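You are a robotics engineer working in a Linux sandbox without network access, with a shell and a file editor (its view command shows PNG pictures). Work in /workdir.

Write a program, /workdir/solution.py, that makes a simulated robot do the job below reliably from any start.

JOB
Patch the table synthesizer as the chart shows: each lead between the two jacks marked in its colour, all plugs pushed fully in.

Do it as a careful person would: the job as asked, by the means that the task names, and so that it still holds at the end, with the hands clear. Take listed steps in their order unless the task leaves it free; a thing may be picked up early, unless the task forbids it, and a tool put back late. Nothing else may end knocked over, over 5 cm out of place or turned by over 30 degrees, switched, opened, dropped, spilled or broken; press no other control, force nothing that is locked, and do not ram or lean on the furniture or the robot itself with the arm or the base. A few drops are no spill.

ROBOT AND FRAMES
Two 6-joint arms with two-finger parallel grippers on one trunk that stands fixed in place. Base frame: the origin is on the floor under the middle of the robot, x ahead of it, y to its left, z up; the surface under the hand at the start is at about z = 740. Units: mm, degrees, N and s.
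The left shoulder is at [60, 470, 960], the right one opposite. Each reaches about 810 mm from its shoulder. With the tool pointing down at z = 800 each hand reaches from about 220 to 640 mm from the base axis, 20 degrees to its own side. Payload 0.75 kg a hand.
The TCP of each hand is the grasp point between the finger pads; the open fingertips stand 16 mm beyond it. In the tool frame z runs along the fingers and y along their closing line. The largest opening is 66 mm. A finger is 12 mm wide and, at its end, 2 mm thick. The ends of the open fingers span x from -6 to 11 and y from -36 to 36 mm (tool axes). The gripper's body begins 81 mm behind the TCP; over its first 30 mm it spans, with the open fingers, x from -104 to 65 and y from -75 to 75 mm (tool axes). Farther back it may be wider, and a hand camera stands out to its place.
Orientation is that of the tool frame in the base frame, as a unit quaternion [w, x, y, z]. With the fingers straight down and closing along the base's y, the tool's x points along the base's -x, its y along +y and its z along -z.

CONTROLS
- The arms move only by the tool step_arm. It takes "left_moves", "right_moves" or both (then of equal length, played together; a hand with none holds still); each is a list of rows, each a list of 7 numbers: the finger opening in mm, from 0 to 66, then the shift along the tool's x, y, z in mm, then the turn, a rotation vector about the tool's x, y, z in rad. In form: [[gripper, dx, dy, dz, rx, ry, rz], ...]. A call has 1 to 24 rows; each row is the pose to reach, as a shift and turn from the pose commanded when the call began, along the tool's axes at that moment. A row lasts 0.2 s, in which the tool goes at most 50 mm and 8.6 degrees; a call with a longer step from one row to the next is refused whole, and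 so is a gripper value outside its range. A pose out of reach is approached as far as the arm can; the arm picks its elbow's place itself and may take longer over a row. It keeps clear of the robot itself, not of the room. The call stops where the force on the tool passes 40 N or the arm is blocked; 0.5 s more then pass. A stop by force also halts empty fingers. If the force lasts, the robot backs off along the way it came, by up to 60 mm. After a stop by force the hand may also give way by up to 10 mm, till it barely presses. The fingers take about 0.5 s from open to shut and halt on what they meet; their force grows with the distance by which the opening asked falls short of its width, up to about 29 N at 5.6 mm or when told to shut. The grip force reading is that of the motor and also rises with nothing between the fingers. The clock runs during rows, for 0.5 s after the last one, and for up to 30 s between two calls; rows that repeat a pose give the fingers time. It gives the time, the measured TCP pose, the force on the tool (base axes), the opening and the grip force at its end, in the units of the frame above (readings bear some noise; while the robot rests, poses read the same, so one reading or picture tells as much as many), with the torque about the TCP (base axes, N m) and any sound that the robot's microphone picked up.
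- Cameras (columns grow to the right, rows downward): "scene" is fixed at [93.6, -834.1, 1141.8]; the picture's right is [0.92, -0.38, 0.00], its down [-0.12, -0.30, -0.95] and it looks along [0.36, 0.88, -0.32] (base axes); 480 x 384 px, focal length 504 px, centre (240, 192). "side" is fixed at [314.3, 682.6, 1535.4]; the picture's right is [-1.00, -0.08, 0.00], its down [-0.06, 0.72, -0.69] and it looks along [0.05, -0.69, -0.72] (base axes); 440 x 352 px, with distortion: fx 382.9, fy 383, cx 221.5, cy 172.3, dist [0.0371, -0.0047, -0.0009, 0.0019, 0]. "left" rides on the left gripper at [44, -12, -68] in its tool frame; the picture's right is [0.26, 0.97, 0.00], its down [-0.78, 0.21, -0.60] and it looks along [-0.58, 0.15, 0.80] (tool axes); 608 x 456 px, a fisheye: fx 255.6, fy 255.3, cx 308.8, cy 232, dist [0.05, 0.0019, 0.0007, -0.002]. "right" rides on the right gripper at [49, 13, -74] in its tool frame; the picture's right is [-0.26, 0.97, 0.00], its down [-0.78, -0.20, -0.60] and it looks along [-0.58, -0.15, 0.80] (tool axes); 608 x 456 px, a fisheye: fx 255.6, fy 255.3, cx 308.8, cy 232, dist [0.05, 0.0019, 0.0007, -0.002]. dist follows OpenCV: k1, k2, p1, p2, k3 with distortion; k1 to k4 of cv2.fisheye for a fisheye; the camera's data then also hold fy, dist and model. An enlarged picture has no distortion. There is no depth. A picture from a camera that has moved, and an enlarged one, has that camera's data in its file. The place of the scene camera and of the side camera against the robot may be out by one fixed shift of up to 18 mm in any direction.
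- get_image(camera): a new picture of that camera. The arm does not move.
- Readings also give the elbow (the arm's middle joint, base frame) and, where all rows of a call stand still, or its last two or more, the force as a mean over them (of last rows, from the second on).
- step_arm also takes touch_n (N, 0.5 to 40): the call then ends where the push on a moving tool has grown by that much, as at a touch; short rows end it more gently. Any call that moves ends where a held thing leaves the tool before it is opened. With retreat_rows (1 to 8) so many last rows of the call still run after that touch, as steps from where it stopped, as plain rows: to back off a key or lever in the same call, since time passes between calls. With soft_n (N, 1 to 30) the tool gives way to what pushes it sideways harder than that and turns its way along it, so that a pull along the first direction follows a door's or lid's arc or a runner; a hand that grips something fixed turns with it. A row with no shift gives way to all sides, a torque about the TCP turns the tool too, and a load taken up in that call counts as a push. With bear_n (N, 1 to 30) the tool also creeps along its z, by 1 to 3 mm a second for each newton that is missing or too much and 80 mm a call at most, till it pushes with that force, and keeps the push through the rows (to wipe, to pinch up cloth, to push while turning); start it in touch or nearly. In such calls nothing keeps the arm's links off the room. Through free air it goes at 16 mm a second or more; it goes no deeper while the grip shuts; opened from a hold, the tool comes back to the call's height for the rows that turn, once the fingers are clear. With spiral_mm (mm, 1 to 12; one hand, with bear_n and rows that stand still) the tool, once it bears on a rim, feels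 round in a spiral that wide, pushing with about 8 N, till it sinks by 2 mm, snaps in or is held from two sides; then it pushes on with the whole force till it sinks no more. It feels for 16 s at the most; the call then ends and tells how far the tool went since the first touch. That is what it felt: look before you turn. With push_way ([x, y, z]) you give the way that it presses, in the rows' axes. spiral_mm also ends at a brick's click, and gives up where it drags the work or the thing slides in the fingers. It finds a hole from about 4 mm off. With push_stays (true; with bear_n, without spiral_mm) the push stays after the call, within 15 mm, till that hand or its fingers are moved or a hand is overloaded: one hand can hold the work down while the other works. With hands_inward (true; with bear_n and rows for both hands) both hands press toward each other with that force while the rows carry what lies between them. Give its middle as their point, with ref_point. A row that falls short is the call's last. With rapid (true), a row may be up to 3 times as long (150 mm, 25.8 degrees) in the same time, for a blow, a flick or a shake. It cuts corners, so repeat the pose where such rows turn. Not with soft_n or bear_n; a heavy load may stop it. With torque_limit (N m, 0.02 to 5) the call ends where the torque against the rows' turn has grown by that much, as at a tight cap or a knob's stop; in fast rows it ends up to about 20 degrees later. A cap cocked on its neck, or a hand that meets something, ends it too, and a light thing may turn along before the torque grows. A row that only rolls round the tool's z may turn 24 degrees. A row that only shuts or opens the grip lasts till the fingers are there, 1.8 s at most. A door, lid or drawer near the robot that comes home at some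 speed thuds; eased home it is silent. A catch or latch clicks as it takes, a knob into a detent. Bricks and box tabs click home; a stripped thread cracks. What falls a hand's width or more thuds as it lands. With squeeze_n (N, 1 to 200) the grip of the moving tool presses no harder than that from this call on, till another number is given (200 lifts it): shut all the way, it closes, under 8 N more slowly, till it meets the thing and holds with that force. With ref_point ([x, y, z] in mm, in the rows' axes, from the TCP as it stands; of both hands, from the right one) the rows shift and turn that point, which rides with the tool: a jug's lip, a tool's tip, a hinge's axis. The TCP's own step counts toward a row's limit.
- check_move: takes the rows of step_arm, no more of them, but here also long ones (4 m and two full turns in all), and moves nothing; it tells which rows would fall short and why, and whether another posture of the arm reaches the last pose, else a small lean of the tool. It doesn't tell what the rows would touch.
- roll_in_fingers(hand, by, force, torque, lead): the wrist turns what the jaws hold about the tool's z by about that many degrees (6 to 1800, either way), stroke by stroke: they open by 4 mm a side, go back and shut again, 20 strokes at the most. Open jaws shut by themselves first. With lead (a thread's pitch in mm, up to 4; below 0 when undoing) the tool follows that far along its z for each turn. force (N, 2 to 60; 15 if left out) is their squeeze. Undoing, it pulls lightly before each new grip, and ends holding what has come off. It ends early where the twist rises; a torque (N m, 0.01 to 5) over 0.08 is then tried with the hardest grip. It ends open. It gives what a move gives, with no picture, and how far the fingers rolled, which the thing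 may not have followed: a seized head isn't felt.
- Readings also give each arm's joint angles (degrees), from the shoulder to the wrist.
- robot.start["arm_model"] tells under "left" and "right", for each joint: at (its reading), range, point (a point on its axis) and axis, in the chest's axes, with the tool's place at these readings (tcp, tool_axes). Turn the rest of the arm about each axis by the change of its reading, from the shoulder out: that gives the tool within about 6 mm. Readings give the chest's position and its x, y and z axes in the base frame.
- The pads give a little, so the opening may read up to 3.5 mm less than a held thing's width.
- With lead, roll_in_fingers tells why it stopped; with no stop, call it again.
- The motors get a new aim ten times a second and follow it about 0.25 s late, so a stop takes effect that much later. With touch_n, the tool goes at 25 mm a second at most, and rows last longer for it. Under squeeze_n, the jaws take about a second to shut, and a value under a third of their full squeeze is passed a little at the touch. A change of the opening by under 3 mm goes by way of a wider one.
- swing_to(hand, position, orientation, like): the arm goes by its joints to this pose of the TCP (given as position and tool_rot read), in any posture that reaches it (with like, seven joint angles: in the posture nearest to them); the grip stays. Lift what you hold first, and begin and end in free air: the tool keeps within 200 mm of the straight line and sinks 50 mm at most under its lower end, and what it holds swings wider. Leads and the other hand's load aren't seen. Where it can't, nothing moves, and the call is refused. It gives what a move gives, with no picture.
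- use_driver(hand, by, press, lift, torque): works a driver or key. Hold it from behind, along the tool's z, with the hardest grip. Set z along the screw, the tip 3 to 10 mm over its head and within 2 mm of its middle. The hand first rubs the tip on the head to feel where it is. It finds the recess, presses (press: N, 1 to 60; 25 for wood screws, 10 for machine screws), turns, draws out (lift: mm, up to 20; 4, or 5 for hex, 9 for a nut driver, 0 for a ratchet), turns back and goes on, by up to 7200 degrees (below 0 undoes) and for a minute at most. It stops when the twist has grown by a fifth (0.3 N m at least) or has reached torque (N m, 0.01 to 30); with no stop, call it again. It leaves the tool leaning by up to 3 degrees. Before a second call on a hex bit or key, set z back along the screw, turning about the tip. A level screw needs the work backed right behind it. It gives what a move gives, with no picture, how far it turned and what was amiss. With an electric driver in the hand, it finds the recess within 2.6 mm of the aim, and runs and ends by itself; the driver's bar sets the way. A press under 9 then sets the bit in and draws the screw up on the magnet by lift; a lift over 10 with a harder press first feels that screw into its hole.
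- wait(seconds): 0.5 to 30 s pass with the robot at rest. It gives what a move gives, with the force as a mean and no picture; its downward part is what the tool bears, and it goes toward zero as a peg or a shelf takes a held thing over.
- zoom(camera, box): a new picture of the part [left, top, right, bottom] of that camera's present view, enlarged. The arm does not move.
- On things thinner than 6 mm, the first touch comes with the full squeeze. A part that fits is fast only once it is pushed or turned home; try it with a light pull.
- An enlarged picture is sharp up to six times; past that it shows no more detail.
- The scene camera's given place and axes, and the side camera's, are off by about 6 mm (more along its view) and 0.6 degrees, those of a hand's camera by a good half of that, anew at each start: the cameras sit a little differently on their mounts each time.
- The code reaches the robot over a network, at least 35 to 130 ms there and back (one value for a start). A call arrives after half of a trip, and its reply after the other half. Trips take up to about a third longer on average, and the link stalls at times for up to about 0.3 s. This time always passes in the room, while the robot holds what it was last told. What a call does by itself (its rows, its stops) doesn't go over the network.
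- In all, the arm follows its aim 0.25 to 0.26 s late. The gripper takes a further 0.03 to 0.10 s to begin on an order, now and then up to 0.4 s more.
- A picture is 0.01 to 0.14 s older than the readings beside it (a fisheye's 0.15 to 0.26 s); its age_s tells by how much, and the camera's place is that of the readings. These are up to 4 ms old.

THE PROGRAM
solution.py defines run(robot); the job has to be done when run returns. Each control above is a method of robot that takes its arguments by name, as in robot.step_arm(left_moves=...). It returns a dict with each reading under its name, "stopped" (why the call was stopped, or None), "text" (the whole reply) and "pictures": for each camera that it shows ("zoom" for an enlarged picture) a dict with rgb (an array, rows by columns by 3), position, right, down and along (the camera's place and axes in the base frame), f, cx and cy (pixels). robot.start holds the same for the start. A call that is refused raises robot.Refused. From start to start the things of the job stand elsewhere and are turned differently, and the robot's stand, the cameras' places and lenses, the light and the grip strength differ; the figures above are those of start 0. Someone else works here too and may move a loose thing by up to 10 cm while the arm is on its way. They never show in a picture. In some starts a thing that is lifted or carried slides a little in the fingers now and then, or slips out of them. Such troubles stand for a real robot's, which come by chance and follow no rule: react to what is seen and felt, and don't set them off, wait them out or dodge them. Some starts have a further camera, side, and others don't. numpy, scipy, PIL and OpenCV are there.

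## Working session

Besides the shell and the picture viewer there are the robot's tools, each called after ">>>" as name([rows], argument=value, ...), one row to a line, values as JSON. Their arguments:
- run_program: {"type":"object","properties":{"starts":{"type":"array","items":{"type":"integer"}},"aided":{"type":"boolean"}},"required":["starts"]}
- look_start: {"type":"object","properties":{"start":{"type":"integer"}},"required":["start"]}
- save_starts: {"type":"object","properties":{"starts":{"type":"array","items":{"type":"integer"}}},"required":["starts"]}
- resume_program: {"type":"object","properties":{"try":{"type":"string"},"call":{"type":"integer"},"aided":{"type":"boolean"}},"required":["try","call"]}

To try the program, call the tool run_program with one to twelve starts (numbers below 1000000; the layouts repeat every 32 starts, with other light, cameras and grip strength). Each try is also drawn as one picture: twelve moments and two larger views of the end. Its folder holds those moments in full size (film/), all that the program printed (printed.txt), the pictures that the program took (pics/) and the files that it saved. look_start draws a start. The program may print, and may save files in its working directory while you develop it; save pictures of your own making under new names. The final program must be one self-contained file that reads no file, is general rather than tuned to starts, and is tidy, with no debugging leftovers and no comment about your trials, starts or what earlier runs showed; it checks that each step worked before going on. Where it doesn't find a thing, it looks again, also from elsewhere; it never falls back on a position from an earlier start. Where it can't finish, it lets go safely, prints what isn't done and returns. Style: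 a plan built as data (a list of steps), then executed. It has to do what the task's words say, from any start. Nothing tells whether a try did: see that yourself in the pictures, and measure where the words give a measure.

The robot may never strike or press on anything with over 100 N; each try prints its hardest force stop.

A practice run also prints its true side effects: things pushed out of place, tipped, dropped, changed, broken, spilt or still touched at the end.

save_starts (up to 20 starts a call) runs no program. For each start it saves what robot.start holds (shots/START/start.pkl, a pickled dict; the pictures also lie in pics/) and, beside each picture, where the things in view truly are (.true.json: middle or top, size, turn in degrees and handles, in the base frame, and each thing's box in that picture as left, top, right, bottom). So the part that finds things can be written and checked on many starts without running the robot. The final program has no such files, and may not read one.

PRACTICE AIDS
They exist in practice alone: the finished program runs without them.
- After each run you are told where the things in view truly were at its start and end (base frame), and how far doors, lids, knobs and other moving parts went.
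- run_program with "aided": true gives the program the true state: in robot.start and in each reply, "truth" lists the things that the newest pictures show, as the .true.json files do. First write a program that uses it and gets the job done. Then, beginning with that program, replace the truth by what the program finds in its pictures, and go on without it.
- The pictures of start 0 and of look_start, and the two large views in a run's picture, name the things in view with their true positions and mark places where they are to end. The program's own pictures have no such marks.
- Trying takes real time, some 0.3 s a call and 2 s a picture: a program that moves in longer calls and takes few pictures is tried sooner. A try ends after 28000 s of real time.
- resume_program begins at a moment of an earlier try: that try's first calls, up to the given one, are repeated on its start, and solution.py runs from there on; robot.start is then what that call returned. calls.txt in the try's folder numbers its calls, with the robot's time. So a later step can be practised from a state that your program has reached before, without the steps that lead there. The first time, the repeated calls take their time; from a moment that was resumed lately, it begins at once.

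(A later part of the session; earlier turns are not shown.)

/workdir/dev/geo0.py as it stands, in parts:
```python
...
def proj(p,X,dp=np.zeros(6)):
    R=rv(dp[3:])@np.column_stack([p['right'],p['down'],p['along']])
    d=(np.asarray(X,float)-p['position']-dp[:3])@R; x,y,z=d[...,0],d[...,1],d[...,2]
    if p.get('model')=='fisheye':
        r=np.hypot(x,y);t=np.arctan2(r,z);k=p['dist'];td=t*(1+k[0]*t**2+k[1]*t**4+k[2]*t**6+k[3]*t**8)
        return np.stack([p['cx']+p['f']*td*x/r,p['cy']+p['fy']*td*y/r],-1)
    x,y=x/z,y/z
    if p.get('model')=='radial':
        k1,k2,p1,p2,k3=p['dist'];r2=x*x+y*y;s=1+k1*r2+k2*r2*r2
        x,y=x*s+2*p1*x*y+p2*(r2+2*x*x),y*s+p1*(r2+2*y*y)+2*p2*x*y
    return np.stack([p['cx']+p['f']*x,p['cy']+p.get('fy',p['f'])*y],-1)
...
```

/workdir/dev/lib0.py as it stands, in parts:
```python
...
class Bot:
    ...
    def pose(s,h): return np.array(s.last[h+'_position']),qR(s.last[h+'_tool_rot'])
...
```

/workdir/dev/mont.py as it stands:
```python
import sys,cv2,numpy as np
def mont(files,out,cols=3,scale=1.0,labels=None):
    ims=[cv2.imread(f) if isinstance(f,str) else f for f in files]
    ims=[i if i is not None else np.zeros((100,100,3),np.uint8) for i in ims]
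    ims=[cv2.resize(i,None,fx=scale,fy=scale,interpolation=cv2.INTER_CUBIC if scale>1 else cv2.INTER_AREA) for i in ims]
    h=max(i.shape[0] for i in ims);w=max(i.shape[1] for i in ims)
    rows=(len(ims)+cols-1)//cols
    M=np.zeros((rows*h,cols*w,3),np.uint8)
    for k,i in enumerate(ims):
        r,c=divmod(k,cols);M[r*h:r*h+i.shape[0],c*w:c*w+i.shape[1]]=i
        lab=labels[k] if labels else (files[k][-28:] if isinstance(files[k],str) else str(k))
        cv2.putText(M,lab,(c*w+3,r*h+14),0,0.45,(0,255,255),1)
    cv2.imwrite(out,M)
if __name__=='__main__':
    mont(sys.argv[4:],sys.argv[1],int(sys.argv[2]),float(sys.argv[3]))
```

>>> run_program(starts=[0,4,9,12])

```text
start 0: the program ran to its end; ended at 104 s after 123 calls; force stops 0; side effects: none; picture: runs/008_start0/film.png
truly, at the start (base frame, mm): red patch lead middle [408.0, -335.0, 743.0]; red plug middle [402.0, -239.0, 746.0], turned 121.0 degrees; red plug middle [439.0, -244.0, 746.0], turned 13.0 degrees; yellow patch lead middle [393.0, 324.0, 743.0]; yellow plug middle [392.0, 227.0, 746.0], turned 44.0 degrees; yellow plug middle [429.0, 235.0, 746.0], turned 144.0 degrees; pink patch lead middle [623.0, 323.0, 743.0]; pink plug middle [596.0, 229.0, 746.0], turned 10.0 degrees; pink plug middle [634.0, 226.0, 746.0], turned 157.0 degrees; green patch lead middle [275.0, -318.0, 743.0]; green plug middle [303.0, -225.0, 746.0], turned -23.0 degrees; green plug middle [336.0, -243.0, 746.0], turned 107.0 degrees; purple patch lead middle [605.0, -277.0, 743.0]; purple plug middle [598.0, -180.0, 746.0], turned 149.0 degrees; purple plug middle [636.0, -185.0, 746.0], turned 14.0 degrees; blue patch lead middle [300.0, 315.0, 743.0]
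truly, at the end (base frame, mm): red patch lead middle [408.0, -335.0, 743.0]; red plug middle [402.0, -239.0, 746.0], turned 121.0 degrees; red plug middle [439.0, -244.0, 746.0], turned 13.0 degrees; yellow patch lead middle [393.0, 324.0, 743.0]; yellow plug middle [392.0, 227.0, 746.0], turned 44.0 degrees; yellow plug middle [429.0, 235.0, 746.0], turned 144.0 degrees; pink patch lead middle [623.0, 323.0, 743.0]; pink plug middle [596.0, 229.0, 746.0], turned 10.0 degrees; pink plug middle [634.0, 226.0, 746.0], turned 157.0 degrees; green patch lead middle [275.0, -318.0, 743.0]; green plug middle [303.0, -225.0, 746.0], turned -23.0 degrees; green plug middle [336.0, -243.0, 746.0], turned 107.0 degrees; purple patch lead middle [605.0, -277.0, 743.0]; purple plug middle [598.0, -180.0, 746.0], turned 149.0 degrees; purple plug middle [636.0, -185.0, 746.0], turned 14.0 degrees; blue patch lead middle [300.0, 315.0, 743.0]

start 4: the program ran to its end; ended at 108 s after 123 calls; force stops 0; side effects: none; picture: runs/008_start4/film.png
truly, at the start (base frame, mm): red patch lead middle [508.0, -329.0, 743.0]; red plug middle [440.0, -257.0, 746.0], turned 129.0 degrees; red plug middle [475.0, -241.0, 746.0], turned -154.0 degrees; yellow patch lead middle [459.0, 361.0, 743.0]; yellow plug middle [427.0, 269.0, 746.0], turned 25.0 degrees; yellow plug middle [464.0, 264.0, 746.0], turned 125.0 degrees; pink patch lead middle [628.0, 399.0, 753.0]; pink plug middle [638.0, 306.0, 746.0], turned 3.0 degrees; pink plug middle [653.0, 308.0, 746.0], turned 16.0 degrees; green patch lead middle [318.0, -291.0, 743.0]; green plug middle [339.0, -196.0, 746.0], turned -21.0 degrees; green plug middle [374.0, -211.0, 746.0], turned -19.0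 degrees; purple patch lead middle [662.0, -315.0, 743.0]; purple plug middle [641.0, -221.0, 746.0], turned 157.0 degrees; purple plug middle [679.0, -220.0, 746.0], turned 22.0 degrees; blue patch lead middle [357.0, 377.0, 743.0]
truly, at the end (base frame, mm): red patch lead middle [508.0, -329.0, 743.0]; red plug middle [440.0, -257.0, 746.0], turned 129.0 degrees; red plug middle [475.0, -241.0, 746.0], turned -154.0 degrees; yellow patch lead middle [459.0, 361.0, 743.0]; yellow plug middle [427.0, 269.0, 746.0], turned 25.0 degrees; yellow plug middle [464.0, 264.0, 746.0], turned 125.0 degrees; pink patch lead middle [628.0, 399.0, 753.0]; pink plug middle [638.0, 306.0, 746.0], turned 3.0 degrees; pink plug middle [653.0, 308.0, 746.0], turned 16.0 degrees; green patch lead middle [318.0, -291.0, 743.0]; green plug middle [339.0, -196.0, 746.0], turned -21.0 degrees; green plug middle [374.0, -211.0, 746.0], turned -19.0 degrees; purple patch lead middle [662.0, -315.0, 743.0]; purple plug middle [641.0, -221.0, 746.0], turned 157.0 degrees; purple plug middle [679.0, -220.0, 746.0], turned 22.0 degrees; blue patch lead middle [357.0, 377.0, 743.0]

start 9: the program ran to its end; ended at 106 s after 123 calls; force stops 0; side effects: none; picture: runs/008_start9/film.png
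truly, at the start (base frame, mm): red patch lead middle [436.0, -306.0, 743.0]; red plug middle [413.0, -212.0, 746.0], turned 101.0 degrees; red plug middle [451.0, -211.0, 746.0], turned 53.0 degrees; yellow patch lead middle [451.0, 440.0, 744.0]; yellow plug middle [439.0, 345.0, 746.0], turned 3.0 degrees; yellow plug middle [473.0, 344.0, 746.0], turned 4.0 degrees; pink patch lead middle [634.0, 440.0, 745.0]; pink plug middle [650.0, 343.0, 746.0], turned 12.0 degrees; pink plug middle [685.0, 359.0, 746.0], turned 22.0 degrees; green patch lead middle [355.0, -296.0, 743.0]; green plug middle [332.0, -201.0, 746.0], turned 23.0 degrees; green plug middle [370.0, -200.0, 746.0], turned 171.0 degrees; purple patch lead middle [583.0, -288.0, 743.0]; purple plug middle [599.0, -195.0, 746.0], turned -5.0 degrees; purple plug middle [628.0, -200.0, 746.0], turned 140.0 degrees; blue patch lead middle [408.0, 450.0, 744.0]
truly, at the end (base frame, mm): red patch lead middle [436.0, -306.0, 743.0]; red plug middle [413.0, -212.0, 746.0], turned 101.0 degrees; red plug middle [451.0, -211.0, 746.0], turned 53.0 degrees; yellow patch lead middle [451.0, 440.0, 744.0]; yellow plug middle [439.0, 345.0, 746.0], turned 3.0 degrees; yellow plug middle [473.0, 344.0, 746.0], turned 4.0 degrees; pink patch lead middle [634.0, 440.0, 745.0]; pink plug middle [650.0, 343.0, 746.0], turned 12.0 degrees; pink plug middle [685.0, 359.0, 746.0], turned 22.0 degrees; green patch lead middle [355.0, -296.0, 743.0]; green plug middle [332.0, -201.0, 746.0], turned 23.0 degrees; green plug middle [370.0, -200.0, 746.0], turned 171.0 degrees; purple patch lead middle [583.0, -288.0, 743.0]; purple plug middle [599.0, -195.0, 746.0], turned -5.0 degrees; purple plug middle [628.0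, -200.0, 746.0], turned 140.0 degrees; blue patch lead middle [408.0, 450.0, 744.0]

start 12: the program ran to its end; ended at 103 s after 123 calls; force stops 0; side effects: none; picture: runs/008_start12/film.png
truly, at the start (base frame, mm): red patch lead middle [403.0, -383.0, 743.0]; red plug middle [399.0, -286.0, 746.0], turned 116.0 degrees; red plug middle [436.0, -292.0, 746.0], turned 12.0 degrees; yellow patch lead middle [386.0, 291.0, 743.0]; yellow plug middle [373.0, 195.0, 746.0], turned 36.0 degrees; yellow plug middle [411.0, 197.0, 746.0], turned 136.0 degrees; pink patch lead middle [613.0, 293.0, 743.0]; pink plug middle [572.0, 205.0, 746.0], turned 1.0 degrees; pink plug middle [609.0, 196.0, 746.0], turned 148.0 degrees; green patch lead middle [346.0, -402.0, 743.0]; green plug middle [315.0, -310.0, 746.0], turned 28.0 degrees; green plug middle [352.0, -305.0, 746.0], turned 177.0 degrees; purple patch lead middle [655.0, -377.0, 743.0]; purple plug middle [587.0, -307.0, 746.0], turned -171.0 degrees; purple plug middle [619.0, -287.0, 746.0], turned 54.0 degrees; blue patch lead middle [326.0, 301.0, 743.0]
truly, at the end (base frame, mm): red patch lead middle [403.0, -383.0, 743.0]; red plug middle [399.0, -286.0, 746.0], turned 116.0 degrees; red plug middle [436.0, -292.0, 746.0], turned 12.0 degrees; yellow patch lead middle [386.0, 291.0, 743.0]; yellow plug middle [373.0, 195.0, 746.0], turned 36.0 degrees; yellow plug middle [411.0, 197.0, 746.0], turned 136.0 degrees; pink patch lead middle [613.0, 293.0, 743.0]; pink plug middle [572.0, 205.0, 746.0], turned 1.0 degrees; pink plug middle [609.0, 196.0, 746.0], turned 148.0 degrees; green patch lead middle [346.0, -402.0, 743.0]; green plug middle [315.0, -310.0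, 746.0], turned 28.0 degrees; green plug middle [352.0, -305.0, 746.0], turned 177.0 degrees; purple patch lead middle [655.0, -377.0, 743.0]; purple plug middle [587.0, -307.0, 746.0], turned -171.0 degrees; purple plug middle [619.0, -287.0, 746.0], turned 54.0 degrees; blue patch lead middle [326.0, 301.0, 743.0]
```

```bash
cd /workdir; mkdir -p src; cat > src/10_geometry.py <<'E'
# ---------------------------------------------------------------- geometry

UP = np.array([0.0, 0.0, 1.0])


def unit(v):
    v = np.asarray(v, float)
    return v / (np.linalg.norm(v, axis=-1, keepdims=True) + 1e-12)


def norm(v):
    return np.linalg.norm(v, axis=-1)


def skew(v):
    """Cross-product matrices of one vector or of many."""
    v = np.asarray(v, float)
    m = np.zeros(v.shape + (3,))
    m[..., 2, 1], m[..., 0, 2], m[..., 1, 0] = v[..., 0], v[..., 1], v[..., 2]
    return m - np.swapaxes(m, -1, -2)


def turn(vector):
    """The rotation matrix of a rotation vector."""
    return cv2.Rodrigues(np.array(vector, float))[0]


def turn_vector(matrix):
    return Rotation.from_matrix(matrix).as_rotvec()


def angle_between(a, b):
    return np.degrees(np.arccos(np.clip(np.sum(unit(a) * unit(b), -1), -1, 1)))


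def heading(degrees):
    return np.array([np.cos(np.radians(degrees)), np.sin(np.radians(degrees)), 0.0])


class Pose:
    """A rigid placement: axes (as columns) and origin."""

    def __init__(self, axes=np.eye(3), origin=(0, 0, 0)):
        self.R = np.array(axes, float)
        self.p = np.array(origin, float)

    def __matmul__(self, other):
        return Pose(self.R @ other.R, self.R @ other.p + self.p)

    def __call__(self, points):
        return np.asarray(points, float) @ self.R.T + self.p

    def inverse(self):
        return Pose(self.R.T, -self.R.T @ self.p)

    def shifted(self, by):
        return Pose(self.R, self.p + by)

    def nudged(self, twist):
        """Shifted by twist[:3] and turned about its own origin by twist[3:]."""
        return Pose(turn(twist[3:]) @ self.R, self.p + twist[:3])

    def twist_to(self, other):
        return np.r_[other.p - self.p, turn_vector(other.R @ self.R.T)]


class View:
    """A picture, its lens and the pose of its camera."""

    def __init__(self, picture, pose=None):
        self.rgb = picture["rgb"]
        self.focal = np.array([picture["f"], picture.get("fy", picture["f"])])
        self.centre = np.array([picture["cx"], picture["cy"]]) - 0.5
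        self.fisheye = picture.get("model") == "fisheye"
        self.dist = picture.get("dist", np.zeros(4))
        axes = np.column_stack([picture["right"], picture["down"], picture["along"]])
        self.told = Pose(Rotation.from_matrix(axes).as_matrix(), picture["position"])
        self.pose = pose or self.told

    def _bend(self, t):
        k, t2 = self.dist, t * t
        if self.fisheye:
            return 1 + t2 * (k[0] + t2 * (k[1] + t2 * (k[2] + t2 * k[3])))
        return 1 + t2 * (k[0] + t2 * k[1])

    def project(self, points):
        d = (np.asarray(points, float) - self.pose.p) @ self.pose.R
        r = np.hypot(d[..., 0], d[..., 1]) + 1e-9
        t = np.minimum(np.arctan2(r, d[..., 2]), 1.5)
        if not self.fisheye:
            t = np.minimum(np.tan(t), 3)
        return self.centre + self.focal * d[..., :2] * (t * self._bend(t) / r)[..., None]

    def bearings(self, pixels):
        """Unit rays through these pixels, in the camera's axes."""
        n = (np.asarray(pixels, float) - self.centre) / self.focal
        t = r = norm(n)[..., None] + 1e-9
        for _ in range(6):
            t = r / self._bend(t)
        if not self.fisheye:
            t = np.arctan(t)
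        return np.concatenate([n / r * np.sin(t), np.cos(t)], -1)

    def on_level(self, pixels, z):
        """Where the rays through these pixels meet the level z."""
        rays = self.bearings(pixels) @ self.pose.R.T
        return self.pose.p + rays * (z - self.pose.p[2]) / np.minimum(rays[..., 2:], -1e-3)

    def shows(self, pixels, margin=2):
        size = np.array(self.rgb.shape[1::-1])
        inside = np.all((pixels >= margin) & (pixels <= size - 1 - margin), -1)
        if self.fisheye:
            inside &= norm(pixels - self.centre) < 0.49 * size[0] - margin
        return inside


def sample(image, pixels):
    """The image's values at any array of pixel positions."""
    pixels = np.asarray(pixels, np.float32)
    flat = pixels.reshape(-1, pixels.shape[-2] if pixels.ndim > 1 else 1, 2)
    out = cv2.remap(image, flat, None, cv2.INTER_LINEAR, borderMode=cv2.BORDER_REPLICATE)
    return out.reshape(pixels.shape[:-1] + image.shape[2:])


def level_grid(x_range, y_range, z, step):
    xs, ys = np.arange(*x_range, step), np.arange(*y_range, step)
    return np.stack(np.broadcast_arrays(xs[:, None], ys[None], float(z)), -1)


def peaks(score, floor, spacing):
    """Local maxima of a score map as (row, column) to a fraction of a cell, and their scores."""
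    top = (score == cv2.dilate(score, np.ones((spacing, spacing)))) & (score > floor)
    top[[0, -1]] = top[:, [0, -1]] = False
    r, c = np.nonzero(top)

    def vertex(before, after):
        return 0.5 * (after - before) / np.maximum(2 * score[r, c] - before - after, 1e-6)

    return np.column_stack([r + vertex(score[r - 1, c], score[r + 1, c]),
                            c + vertex(score[r, c - 1], score[r, c + 1])]), score[r, c]


E
cat > src/20_panel.py <<'E'
# ---------------------------------------------------------------- the synthesizer
# All work is done in the panel's frame: the origin is the middle of the jack field on the
# panel's face, x points to the knobs, y to the left and z up.

COLUMNS, ROWS = 6, 4
JACKS = np.array([[(1.5 - row) * 32, (2.5 - column) * 56, 0.0]
                  for column in range(COLUMNS) for row in range(ROWS)])


def ring_template(step, radii, shades, blur):
    n = int(radii[-1] / step)
    r = np.hypot(*np.mgrid[-4 * n - 1.5:4 * n + 2, -4 * n - 1.5:4 * n + 2]) * step / 4
    fine = np.float32(np.r_[shades, shades[-1]][np.searchsorted(radii, r)])
    return cv2.GaussianBlur(cv2.resize(fine, None, fx=0.25, fy=0.25, interpolation=cv2.INTER_AREA), (0, 0), blur / step)


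def find_rings(view, margin, step):
    """Bearings and match scores of all that looks like a jack's printed ring near the panel."""
    grid = level_grid((-57 - margin, 57 + margin), (-149 - margin, 149 + margin), 0, step)
    grey = cv2.cvtColor(view.rgb, cv2.COLOR_RGB2GRAY).astype(np.float32)
    pixels = view.project(grid)
    flat = sample(cv2.GaussianBlur(grey, (0, 0), 0.7), pixels)
    flat[::2, ::2] += 4  # keeps blank areas from matching by chance
    template = ring_template(step, (2, 3.9, 6.3, 8), (0.5, 0.7, 0, 1), 0.5)
    score = cv2.matchTemplate(flat, template, cv2.TM_CCOEFF_NORMED)
    cells, scores = peaks(score, 0.55, int(9 / step))
    points = grid[0, 0] + np.c_[(cells + len(template) // 2) * step, np.zeros(len(cells))]
    whole = view.shows(view.project(points[:, None] + [7 * heading(a) for a in range(0, 360, 60)])).all(1)
    return unit(view.pose.inverse()(points[whole])), scores[whole]


def bearing_model(camera, points):
    """Bearings of the points from the camera, and how they change as the camera is nudged."""
    offsets = points - camera.p
    rays = unit(offsets)
    across = (np.eye(3) - rays[:, :, None] * rays[:, None]) / norm(offsets)[:, None, None]
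    return rays @ camera.R, camera.R.T @ np.concatenate([-across, skew(rays)], 2)


def fit_camera(camera, guess, information, points, bearings, noise, rounds):
    """The camera pose that best explains the bearings, its covariance and its squared misfit."""
    for _ in range(rounds):
        expected, slopes = bearing_model(camera, points)
        misfit = (bearings - expected) / noise
        weights = 1 / (1 + norm(misfit) ** 2 / 9)
        rows = slopes.reshape(-1, 6) / noise
        weighted = rows.T * np.repeat(weights, 3)
        covariance = np.linalg.inv(information + weighted @ rows)
        camera = camera.nudged(covariance @ (weighted @ misfit.ravel() + information @ camera.twist_to(guess)))
    off = camera.twist_to(guess)
    misfit = norm(bearings - bearing_model(camera, points)[0]) / noise
    return camera, covariance, off @ information @ off + np.sum(np.minimum(misfit ** 2, 25))


def match_lattice(points, bearings, scores, guess, covariance, noise=0.004):
    """Pairs seen marks with lattice points, growing from single pairs outward.

    Gives the best camera pose, its pairs (point, mark) and its lead over the next best reading.
    """
    information = np.linalg.inv(covariance)

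    def gates(camera, spread):
        expected, slopes = bearing_model(camera, points)
        spreads = slopes @ spread @ np.swapaxes(slopes, 1, 2) + noise ** 2 * np.eye(3)
        offs = bearings[None] - expected[:, None]
        spreads = spreads + 0.01 * expected[:, :, None] * expected[:, None]
        return np.sum(offs @ np.linalg.inv(spreads) * offs, -1), np.log(np.linalg.det(spreads))

    first = gates(guess, covariance)[0]
    readings, tried = [(0.0, guess, [])], set()
    for mark in np.argsort(-scores)[:3]:
        for point in np.nonzero(first[:, mark] < 20)[0]:
            if (point, mark) in tried:
                continue
            pairs, camera = [(point, mark)], guess
            while True:
                used, marks = np.transpose(pairs)
                camera, spread, misfit = fit_camera(camera, guess, information, points[used], bearings[marks],
                                                    noise * (4 if len(pairs) == 1 else 1), 4 if len(pairs) < 4 else 2)
                distance, size = gates(camera, spread)
                distance[used] = distance[:, marks] = np.inf
                cost = np.where(distance < 16, distance + size[:, None] - 15 * scores, np.inf)
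                if not np.isfinite(cost.min()):
                    break
                pairs.append(np.unravel_index(np.argmin(cost), cost.shape))
            tried.update(pairs)
            readings.append((np.sum(24 * scores[marks] - 8) - misfit, camera, pairs))
    readings.sort(key=lambda reading: -reading[0])
    worth, camera, pairs = readings[0]
    rivals = [other[0] for other in readings[1:] if len(set(other[2]) & set(pairs)) <= len(pairs) // 2]
    return camera, pairs, worth - max(rivals + [0])


def locate_camera(view, covariance):
    """Corrects view.pose by the jacks that the picture shows; gives the new covariance or None."""
    guess, information = view.pose, np.linalg.inv(covariance)
    doubt = np.sqrt(covariance[0, 0] + covariance[1, 1] + guess.p[2] ** 2 * (covariance[3, 3] + covariance[4, 4]))
    bearings, scores = find_rings(view, min(10 + 3 * doubt, 220), 0.8)
    if len(scores) < 3:
        return None
    camera, pairs, lead = match_lattice(JACKS, bearings, scores, guess, covariance)
    if len(pairs) < 3 or lead < 5:
        return None
    view.pose = camera
    bearings, scores = find_rings(view, 2, 0.5)
    spots = view.on_level(view.project(camera(bearings)), 0)
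    gaps = norm(spots[:, None] - JACKS)
    good = (gaps.min(1) < 2.5) & (scores > min(0.7, np.sort(np.r_[0, 0, 0, 0, scores])[-4] - 0.01))
    if good.sum() < 3:
        view.pose = guess
        return None
    view.free_jacks = gaps.argmin(1)[good]
    view.pose, covariance, view.misfit = fit_camera(camera, guess, information, JACKS[view.free_jacks], bearings[good], 0.001, 8)
    return covariance


E
cat > src/00_head.py <<'E'
import cv2
import numpy as np
from scipy.spatial.transform import Rotation

cv2.setNumThreads(1)

E
cat > dev/load.py <<'E'
import glob,sys,pickle,json,time,os
sys.path.insert(0,'/workdir/dev')
from mont import mont
for _f in sorted(glob.glob('/workdir/src/[0-8]*.py')): exec(compile(open(_f).read(),_f,'exec'))
np.set_printoptions(precision=2,suppress=True,linewidth=200)
E
cat > dev/cal1.py <<'E'
from dev.load import *
from dev.kin0 import Kin,qR
from scipy.optimize import least_squares
S={0:(428,0,-3),9:(471,64,5.4),4:(499,11,-3.8),12:(457,-49,11.3)}
D={}
for s in S:
    out,am=pickle.load(open(f'runs/008_start{s}/snaps.pkl','rb'))
    P=Pose(turn([0,0,np.radians(S[s][2])]),[*S[s][:2],795])
    for h in('left','right'):
        K=Kin(am[h],[0,0,960]);L=np.diag(1/np.r_[[.04]*6,[6]*3,[.01]*3]**2);b=np.zeros(12);D[s,h]=[]
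        for tag,hh,p,r,cmd in out:
            if hh!=h or tag!='cal':continue
            v=View(p);q=np.radians(r[h+'_joint angles']);_,_,_,Pj,A=K.fk(q)
            J=np.vstack([np.cross(A,v.told.p-Pj).T,A.T])[:,[0,1,3,4,5,6]];Z=np.zeros((3,3))
            J=np.c_[J,np.block([[v.told.R,Z],[Z,v.told.R]])]
            C=np.linalg.inv(L);pred=v.told.nudged(J@C@b);v.pose=P.inverse()@pred
            cov=J@C@J.T+np.diag([5,5,5,.015,.015,.015])**2
            t=time.time();c=locate_camera(v,cov);t=time.time()-t
            if c is None: print(s,h,'fail');continue
            e=v.told.twist_to(P@v.pose);W=np.diag(1/np.array([4,4,4,.012,.012,.012])**2);L+=J.T@W@J;b+=J.T@W@e
            inn=pred.twist_to(P@v.pose)
            if s==0 and h=='right':print(s,h,len(v.free_jacks),'%.1f t%.2f'%(v.misfit,t),e[:3],np.degrees(e[3:]),'inn',inn[:3],np.degrees(inn[3:]),np.sqrt(np.diag(c)[:3]))
            D[s,h].append((q,(v.told.R,v.told.p),(v.pose.R,v.pose.p),c,r,cmd))
pickle.dump(D,open('dev/cal.pkl','wb'))
E
python3 -m dev.cal1
```

```text
0 right 24 2.9 t0.12 [  0.83   0.09 -13.1 ] [-3.8   1.08 -2.28] inn [  0.83   0.09 -13.1 ] [-3.8   1.08 -2.28] [1.3  0.68 0.39]
0 right 23 9.2 t0.04 [ 4.15  3.39 -2.75] [-2.27 -0.33 -1.94] inn [ 4.67  6.26 11.04] [ 1.42 -1.36 -0.19] [0.79 0.4  0.24]
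0 right 23 4.0 t0.03 [ 4.12 -4.25 -6.5 ] [-2.55  0.88 -2.43] inn [ 2.21 -5.    1.85] [ 0.25  0.68 -0.22] [0.73 0.39 0.24]
0 right 24 2.1 t0.06 [ 5.1   4.3  -4.49] [-2.62  1.06 -0.93] inn [2.71 5.07 1.17] [-0.04 -0.46  0.22] [0.87 0.42 0.5 ]
0 right 22 1.4 t0.05 [ 4.47  1.33 -7.95] [-2.68  0.72 -1.44] inn [-1.49  0.16 -1.21] [-0.01 -0.18  0.1 ] [1.24 0.57 0.39]
0 right 14 0.6 t0.04 [ 7.5  -0.33 -6.13] [-2.19 -1.12 -2.05] inn [ 0.49 -1.36 -0.43] [ 0.12 -0.53  0.17] [0.77 0.76 0.65]
0 right 12 0.8 t0.04 [ 5.72 -2.24 -6.99] [-2.6  -0.76 -1.97] inn [-1.38  0.7   0.49] [-0.16 -0.48  0.16] [0.93 0.77 0.65]
0 right 18 1.7 t0.04 [ 4.33 -1.1  -9.56] [-2.94  0.01 -1.76] inn [-1.06  1.78  0.6 ] [-0.13 -0.22  0.01] [1.04 0.59 0.34]
0 right 9 0.5 t0.03 [ 4.5  -1.31 -8.46] [-2.69  0.97 -1.15] inn [-0.58  1.24  0.44] [ 0.13 -0.04 -0.12] [2.45 2.09 0.55]
0 right 11 2.4 t0.03 [  0.48  -5.77 -14.79] [-3.62  0.76 -2.02] inn [-3.22 -0.72 -4.71] [-0.67  0.57  0.01] [1.79 1.3  0.66]
0 right fail
0 right 15 1.2 t0.04 [  2.96  -1.89 -10.11] [-2.69  1.03 -0.96] inn [-0.7  -0.45 -0.49] [ 0.05 -0.36 -0.22] [2.07 1.1  0.47]
0 right 12 0.6 t0.03 [ 6.98 -2.01 -6.83] [-2.35 -0.36 -2.02] inn [ 1.13 -0.19  0.84] [ 0.21 -0.07 -0.15] [0.84 0.75 0.51]
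0 right 11 0.8 t0.03 [ 5.05  0.19 -9.17] [-2.99  0.42 -1.46] inn [-0.2   1.53 -0.53] [-0.18 -0.21 -0.05] [1.71 1.56 0.41]
0 right 10 0.6 t0.04 [ 5.33  3.04 -5.55] [-2.43  1.7  -1.  ] inn [ 0.56  1.27 -0.31] [-0.31  0.18 -0.37] [0.68 0.37 0.61]
0 right 21 1.4 t0.04 [ 4.49  1.35 -6.99] [-2.53  0.59 -1.33] inn [-0.58 -0.51 -0.32] [ 0.04 -0.05 -0.02] [0.61 0.35 0.31]
0 right 17 0.6 t0.05 [ 3.81  5.62 -3.47] [-1.14  2.49  0.38] inn [-0.17  1.56 -1.77] [-0.23  0.1   0.  ] [0.62 0.32 0.71]
0 right 17 1.1 t0.04 [ 2.19  4.26 -3.8 ] [-2.25  1.59 -1.23] inn [-0.76  1.23 -0.97] [ 0.08 -0.15 -0.57] [1.16 0.47 0.89]
0 right 16 0.8 t0.04 [ 0.41  5.56 -2.51] [-1.41  2.43  1.05] inn [ 0.32  0.44 -0.42] [-0.35  0.06  0.04] [0.67 0.34 0.67]
0 right 14 0.7 t0.04 [ 1.67  5.1  -3.64] [-1.29  2.31  0.12] inn [ 0.68 -0.18 -0.71] [ 0.14  0.16 -0.23] [0.5  0.31 0.58]
0 right 11 1.0 t0.04 [-0.48  4.46 -3.02] [-1.7   2.37 -0.26] inn [ 0.08  2.38 -0.45] [ 0.17 -0.02 -0.31] [1.09 0.58 1.09]
0 right 16 1.9 t0.03 [-1.67  2.7  -2.47] [-2.46  2.47  0.81] inn [0.56 1.06 0.95] [-0.25  0.15 -0.  ] [0.69 0.3  0.61]
0 right 16 1.5 t0.05 [-1.27  2.07 -4.08] [-2.67  2.11 -0.23] inn [1.26 1.22 0.43] [-0.03  0.24 -0.08] [0.95 0.45 0.7 ]
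0 right 10 1.4 t0.03 [ 0.44  2.4  -3.74] [-2.44  2.08 -0.24] inn [2.29 1.04 0.28] [-0.09  0.15 -0.04] [0.97 0.54 0.83]
0 right 10 0.9 t0.03 [ 1.36  5.24 -3.99] [-1.62  2.31  0.58] inn [-0.23  1.06 -1.72] [-0.04  0.    0.52] [0.82 0.47 0.86]
0 right 8 0.6 t0.04 [ 1.42  6.37 -2.76] [-1.07  2.67  0.51] inn [ 0.04  1.89 -1.59] [-0.2  -0.   -0.06] [1.3  0.96 1.4 ]
9 right fail
4 right fail
12 right fail
12 right fail
```

```bash
cd /workdir; cat > dev/cal2.py <<'E'
from dev.load import *
from dev.kin0 import Kin,qR
D=pickle.load(open('dev/cal.pkl','rb'))
S={0:(428,0,-3),9:(471,64,5.4),4:(499,11,-3.8),12:(457,-49,11.3)}
I=[0,1,3,4,5,6]
for name,sig in (('offs',(0,0,0)),('sag',(1,0,0)),('sag+bl',(1,1,0)),('sag+bl+gsign',(1,1,1))):
  print('==',name)
  for s in S:
    am=pickle.load(open(f'shots/{s}/start.pkl','rb'))['arm_model']
    n=30
    x=np.zeros(4+2*n);sg=np.r_[[.04]*6,[6]*3,[.01]*3,[.05*sig[0]]*6,[.01*sig[1]]*6,[.01*sig[2]]*6]+1e-7;sg=np.r_[5,5,1,.02,sg,sg]
    for it in range(4):
      P=Pose(turn([0,0,np.radians(S[s][2])+x[3]]),np.r_[S[s][:2],795]+x[:3]);L=np.diag(1/sg**2);b=-L@x;res=[]
      for k,h in enumerate(('left','right')):
        K=Kin(am[h],[0,0,960]);y=x[4+n*k:4+n*k+n];qp=K.at
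        for q,told,seen,c,r,cmd in D[s,h]:
            told=Pose(*told);seen=P@Pose(*seen)
            p,R,_,Pj,A=K.fk(q);mount=Pose(R,p).inverse()@told
            com=p-R[:,2]*120;g=(np.cross(com-Pj,-UP)*A).sum(1)[I]/400
            bl=np.clip((q-qp)[I]/0.01,-1,1);qp=q;gs=np.tanh(g*30)
            dq=np.zeros(7);dq[I]=y[:6]+y[12:18]*g+y[18:24]*bl+y[24:30]*gs
            p,R,_,Pj,A=K.fk(q+dq);cam=Pose(R,p)@mount.nudged(y[6:12])
            Jq=np.vstack([np.cross(A,cam.p-Pj).T,A.T])[:,I];Z=np.zeros((3,3))
            J=np.zeros((6,len(x)));J[:,4+n*k:4+n*k+n]=np.c_[Jq,np.block([[R,Z],[Z,R]]),Jq*g,Jq*bl,Jq*gs]
            J[:3,:3]=-np.eye(3);J[:3,3]=-np.cross(UP,seen.p-P.p);J[5,3]=-1
            e=cam.twist_to(seen);B=np.kron(np.eye(2),P.R);W=np.linalg.inv(B@c@B.T*.3+np.diag([1,1,1,.003,.003,.003])**2)
            w=1/(1+e@W@e/30)
            L+=w*J.T@W@J;b+=w*J.T@W@e;res.append(np.r_[e[:3]+np.cross(e[3:],p+R[:,2]*40-cam.p),np.degrees(e[3:])])
      x+=np.linalg.solve(L,b)
    print(s,'rms',np.sqrt((np.array(res)**2).mean(0)),'max',abs(np.array(res)).max(0),x[:3])
    if sig[1] :
      for k in(0,1):
        y=x[4+n*k:4+n*k+n];print('   off',np.degrees(y[:6]).round(1),'cam',y[6:9].round(1),np.degrees(y[9:12]).round(1),'sag',np.degrees(y[13:17]).round(1),'bl',np.degrees(y[18:24]),'gs',np.degrees(y[25:29]))
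E
python3 -m dev.cal2
```

```text
== offs
0 rms [1.61 1.8  4.32 0.51 0.43 0.15] max [ 7.28  6.38 23.16  2.39  2.05  0.53] [ 2.15 -4.74 -0.29]
9 rms [0.53 0.86 0.84 0.16 0.18 0.13] max [1.43 4.74 3.24 0.39 0.67 0.54] [-0.41 -0.51  0.81]
4 rms [0.4  0.42 0.54 0.1  0.13 0.11] max [0.87 0.96 1.36 0.29 0.42 0.44] [ 0.73  0.55 -0.99]
12 rms [1.41 1.63 5.61 0.66 0.56 0.13] max [ 5.85  7.38 29.94  3.36  3.26  0.42] [ 6.7   1.83 -0.62]
== sag
0 rms [1.61 1.72 4.02 0.48 0.41 0.15] max [ 7.19  6.38 21.92  2.33  1.93  0.53] [ 2.52 -4.4  -0.59]
9 rms [0.51 0.87 0.78 0.12 0.15 0.13] max [1.22 4.74 3.06 0.36 0.67 0.49] [-0.62 -0.3   0.23]
4 rms [0.38 0.42 0.52 0.1  0.13 0.1 ] max [0.87 0.97 1.23 0.26 0.43 0.43] [ 0.14  0.51 -0.95]
12 rms [1.37 1.52 5.27 0.61 0.53 0.14] max [ 5.63  6.8  28.47  3.16  3.08  0.48] [ 6.84  2.23 -1.16]
== sag+bl
0 rms [1.51 1.59 3.81 0.44 0.37 0.13] max [ 6.82  6.02 21.15  2.17  1.8   0.32] [ 2.51 -4.32 -0.18]
   off [ 1.   0.4 -1.3 -0.9 -2.5  1.2] cam [  8.4  -1.1 -13.3] [ 0.1  0.  -0.1] sag [-0.4  2.1  0.7 -2. ] bl [-0.03 -0.1  -0.05 -0.07 -0.14 -0.04] gs [ 0. -0.  0. -0.]
   off [-0.2  1.3  1.1 -1.6  2.4  2.1] cam [-1.8  1.3  3.4] [ 0.  -0.   0.1] sag [-0.2 -3.2 -0.4  1. ] bl [-0.06  0.   -0.08 -0.13  0.03 -0.1 ] gs [ 0.  0. -0.  0.]
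9 rms [0.47 0.85 0.78 0.11 0.14 0.13] max [1.39 4.6  3.11 0.3  0.57 0.5 ] [-0.62 -0.26  0.16]
   off [ 1.6  0.2 -0.  -3.4 -0.5  2.1] cam [ 2.1 -1.3  3.9] [ 0.5 -0.2 -0.1] sag [-0.1 -0.3  2.9  0.7] bl [ 0.   -0.01 -0.03 -0.05 -0.05  0.04] gs [ 0. -0.  0. -0.]
   off [-0.   0.7  0.7 -0.1  1.4  0.5] cam [-3.7 -1.   2.9] [-0.1  0.   0. ] sag [-0.  -2.1  0.3  0.5] bl [-0.03 -0.01 -0.06 -0.12 -0.01 -0.03] gs [0. 0. 0. 0.]
4 rms [0.33 0.38 0.51 0.09 0.11 0.09] max [0.89 0.96 1.11 0.25 0.44 0.33] [ 0.03  0.4  -0.73]
   off [ 0.6 -0.3  0.4 -1.8 -0.4  1.2] cam [ 3.4 -0.5 -3.1] [ 0.  -0.5 -0.1] sag [ 0.3 -0.3  0.2  0.5] bl [-0.01 -0.03 -0.05 -0.06 -0.03 -0.07] gs [-0.  0. -0. -0.]
   off [ 1.8  0.2  0.  -3.9 -0.9 -3.9] cam [-2.4  1.7  3.1] [-0.2 -0.1 -0.3] sag [0.1 0.  0.9 0.4] bl [-0.02 -0.03 -0.04 -0.1   0.   -0.04] gs [0. 0. 0. 0.]
12 rms [1.34 1.54 5.19 0.61 0.54 0.13] max [ 5.41  7.26 28.13  3.14  3.08  0.48] [ 6.61  2.1  -0.97]
   off [ 1.6 -0.3  0.1 -4.1 -3.1  2.7] cam [-1.5 -1.3  0.2] [-0.4 -0.2 -0.2] sag [ 0.2  0.6  1.  -0.1] bl [-0.01 -0.08 -0.09 -0.05 -0.06 -0.03] gs [-0.  0.  0. -0.]
   off [-0.9  0.4 -0.9  3.1 -2.6 -4.4] cam [-3.8  0.5 -0.4] [ 0.4  0.  -0.3] sag [-0.6  1.9  0.9 -0.3] bl [-0.03 -0.04 -0.08 -0.08 -0.07 -0.02] gs [ 0. -0. -0.  0.]
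== sag+bl+gsign
0 rms [1.51 1.59 3.8  0.44 0.37 0.13] max [ 6.86  6.03 21.12  2.16  1.81  0.32] [ 2.55 -4.29 -0.21]
   off [ 1.   0.4 -1.3 -0.9 -2.5  1.2] cam [  8.4  -1.1 -13.3] [ 0.1  0.  -0.1] sag [-0.4  2.3  0.6 -0.2] bl [-0.03 -0.1  -0.05 -0.07 -0.15 -0.04] gs [ 0.02 -0.08 -0.   -0.14]
   off [-0.2  1.2  1.1 -1.6  2.4  2.1] cam [-1.9  1.3  3.4] [ 0.  -0.   0.1] sag [-0.2 -3.2  0.1  0.7] bl [-0.06  0.   -0.08 -0.13  0.03 -0.1 ] gs [ 0.08  0.07 -0.04  0.02]
9 rms [0.47 0.85 0.79 0.1  0.14 0.13] max [1.4  4.62 3.14 0.29 0.57 0.48] [-0.63 -0.26  0.17]
   off [ 1.6  0.2 -0.  -3.4 -0.5  2.1] cam [ 2.1 -1.3  4. ] [ 0.5 -0.2 -0.1] sag [-0.1 -0.3  2.   0.7] bl [-0.   -0.01 -0.03 -0.05 -0.05  0.03] gs [ 0.01 -0.    0.09  0.  ]
   off [-0.   0.6  0.7 -0.1  1.4  0.5] cam [-3.7 -1.   2.9] [-0.1  0.   0. ] sag [-0.  -2.1  0.2  0.1] bl [-0.03 -0.01 -0.06 -0.11 -0.01 -0.03] gs [0.04 0.04 0.02 0.03]
4 rms [0.33 0.38 0.51 0.09 0.11 0.09] max [0.89 0.95 1.1  0.25 0.43 0.32] [ 0.03  0.4  -0.73]
   off [ 0.6 -0.2  0.3 -1.8 -0.4  1.2] cam [ 3.4 -0.5 -3.2] [ 0.  -0.5 -0.1] sag [ 0.2 -0.3  0.4  1. ] bl [-0.01 -0.03 -0.05 -0.06 -0.03 -0.07] gs [-0.01  0.02 -0.02 -0.03]
   off [ 1.8  0.2  0.  -3.9 -0.9 -3.9] cam [-2.4  1.7  3.1] [-0.2 -0.1 -0.3] sag [ 0.1 -0.   0.8  0.3] bl [-0.02 -0.03 -0.04 -0.1   0.   -0.04] gs [0.01 0.   0.01 0.01]
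12 rms [1.33 1.54 5.18 0.61 0.54 0.13] max [ 5.38  7.24 28.11  3.14  3.08  0.48] [ 6.62  2.1  -0.97]
   off [ 1.6 -0.2  0.1 -4.1 -3.1  2.7] cam [-1.5 -1.3  0.2] [-0.4 -0.2 -0.2] sag [0.2 0.7 0.9 0.8] bl [-0.01 -0.08 -0.09 -0.05 -0.06 -0.03] gs [-0.02  0.    0.01 -0.07]
   off [-0.9  0.4 -0.9  3.1 -2.6 -4.4] cam [-3.8  0.5 -0.4] [ 0.4  0.  -0.3] sag [-0.6  1.9  1.1 -0.7] bl [-0.03 -0.04 -0.08 -0.08 -0.07 -0.02] gs [ 0.02 -0.06 -0.01  0.03]
```

```bash
cd /workdir; sed -e "s/for name,sig in .*/for name,sig in (('sag+bl',(1,1,0)),):/" -e "s/for s in S:/for s in (0,12,9):/" dev/cal2.py > dev/cal3.py; cat >> dev/cal3.py <<'E'
    for i,(e,d) in enumerate(zip(res,D[s,'left']+D[s,'right'])):
        h='left' if i<len(D[s,'left']) else 'right'
        if norm(e[:3])>3: print(i,e,np.degrees(d[0][I]),d[4][h+'_wrist_force'],d[4]['stopped'],np.array(d[4][h+'_position'])-d[5][0])
E
python3 -m dev.cal3
```

```text
== sag+bl
0 rms [1.51 1.59 3.81 0.44 0.37 0.13] max [ 6.82  6.02 21.15  2.17  1.8   0.32] [ 2.51 -4.32 -0.18]
   off [ 1.   0.4 -1.3 -0.9 -2.5  1.2] cam [  8.4  -1.1 -13.3] [ 0.1  0.  -0.1] sag [-0.4  2.1  0.7 -2. ] bl [-0.03 -0.1  -0.05 -0.07 -0.14 -0.04] gs [ 0. -0.  0. -0.]
   off [-0.2  1.3  1.1 -1.6  2.4  2.1] cam [-1.8  1.3  3.4] [ 0.  -0.   0.1] sag [-0.2 -3.2 -0.4  1. ] bl [-0.06  0.   -0.08 -0.13  0.03 -0.1 ] gs [ 0.  0. -0.  0.]
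0 [ 3.24 -3.1   9.99 -1.4  -1.06 -0.04] [ 52.4  52.4  15.    0.  113.   52.4] [-1.4, 0.9, -0.3] None [-33.4  34.5  -3.7]
1 [-1.08  2.95 -3.74  0.51  0.36 -0.02] [51.9 47.3 38.5  0.  97.  51.8] [-0.3, -0.3, -0.9] None [-37.   36.9 -22.8]
6 [ 1.67 -2.35  3.   -0.38 -0.22 -0.22] [ 57.6  57.5  14.2  -7.9 108.1 106.6] [-1.1, 2.9, 0.7] None [-33.04  45.41  10.15]
7 [ 1.62 -2.63  7.22 -0.75 -0.41  0.2 ] [ 57.8  59.8  16.1  -8.3 107.6 107. ] [2.5, -5.1, -0.7] None [-16.25  74.44  20.57]
9 [ 6.82 -6.02 21.15 -2.17 -1.8  -0.26] [ 44.8  57.2  15.2  10.4 110.7 140.5] [1.4, -1.1, 0.1] None [ -4.75 159.38  60.01]
10 [-3.62  2.66 -5.04  0.54  0.43 -0.01] [ 34.2  24.9  73.9  28.7  75.6 124.7] [0.4, 0.0, -2.3] None [  0.72 181.66  21.41]
26 [-3.   -3.02 -4.63 -0.86  0.7   0.15] [ 49.8  52.5  14.8  -0.1 113.3  49.6] [-2.8, -2.3, -0.4] None [-14.  -50.9  -3.2]
27 [ 1.95  2.48  4.35  0.45 -0.37  0.06] [49.5 48.4 35.6 -0.1 98.  49.3] [7.0, 8.7, 1.7] None [-15.  -48.5 -19. ]
28 [ 0.21 -4.43  1.08  0.16  0.69 -0.09] [ 52.8  59.6  13.6  -4.3 107.8  50.6] [-2.2, -2.1, 0.6] None [-10.05 -89.05  14.57]
35 [-2.72 -1.84 -3.43 -0.46  0.31 -0.01] [ 47.4  57.   14.5   4.4 115.6 137.9] [-3.0, -3.3, 0.0] None [  -5.36 -176.17   32.33]
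12 rms [1.34 1.54 5.19 0.61 0.54 0.13] max [ 5.41  7.26 28.13  3.14  3.08  0.48] [ 6.61  2.1  -0.97]
   off [ 1.6 -0.3  0.1 -4.1 -3.1  2.7] cam [-1.5 -1.3  0.2] [-0.4 -0.2 -0.2] sag [ 0.2  0.6  1.  -0.1] bl [-0.01 -0.08 -0.09 -0.05 -0.06 -0.03] gs [-0.  0.  0. -0.]
   off [-0.9  0.4 -0.9  3.1 -2.6 -4.4] cam [-3.8  0.5 -0.4] [ 0.4  0.  -0.3] sag [-0.6  1.9  0.9 -0.3] bl [-0.03 -0.04 -0.08 -0.08 -0.07 -0.02] gs [ 0. -0. -0.  0.]
0 [-0.66  0.69  3.06 -0.12  0.01 -0.16] [ 55.1  50.1  15.7   0.2 114.   54.9] [-2.6, 3.5, -1.5] None [-87.6  73.8  15. ]
9 [ 1.36 -1.2   2.73 -0.08 -0.41 -0.16] [ 47.4  54.9  14.4  10.9 111.9 143.4] [-1.4, 2.7, 0.6] None [-56.35 193.58  86.11]
26 [ 5.19  5.93 28.13  3.14 -3.08 -0.35] [ 45.3  53.   15.6  -0.1 113.   45.3] [1.9, 2.2, 1.0] None [-11.  -30.8 -12.3]
27 [ 4.89  7.26 21.6   2.69 -1.98 -0.48] [ 49.3  59.9  14.7  -5.4 106.6  46.7] [1.4, 0.7, -0.2] None [ -8.75 -63.15   6.87]
33 [ 5.41  4.29  6.84  1.01 -0.55 -0.23] [ 44.2  56.8  13.2   2.9 115.8 133.8] [-1.4, -0.4, -0.4] None [  -7.86 -149.87   39.33]
9 rms [0.47 0.85 0.78 0.11 0.14 0.13] max [1.39 4.6  3.11 0.3  0.57 0.5 ] [-0.62 -0.26  0.16]
   off [ 1.6  0.2 -0.  -3.4 -0.5  2.1] cam [ 2.1 -1.3  3.9] [ 0.5 -0.2 -0.1] sag [-0.1 -0.3  2.9  0.7] bl [ 0.   -0.01 -0.03 -0.05 -0.05  0.04] gs [ 0. -0.  0. -0.]
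   off [-0.   0.7  0.7 -0.1  1.4  0.5] cam [-3.7 -1.   2.9] [-0.1  0.   0. ] sag [-0.  -2.1  0.3  0.5] bl [-0.03 -0.01 -0.06 -0.12 -0.01 -0.03] gs [0. 0. 0. 0.]
6 [ 0.54  1.31  3.11 -0.04 -0.09 -0.5 ] [ 50.3  58.   14.8  -8.1 107.7 100.6] [-2.4, 2.8, -0.1] None [-19.04  27.01   2.05]
28 [ 1.39 -4.6   1.3   0.02  0.57 -0.39] [ 50.7  57.2  18.1  -4.1 104.6  48.5] [-3.4, -4.8, -0.6] None [ -36.05 -163.95   15.57]
```

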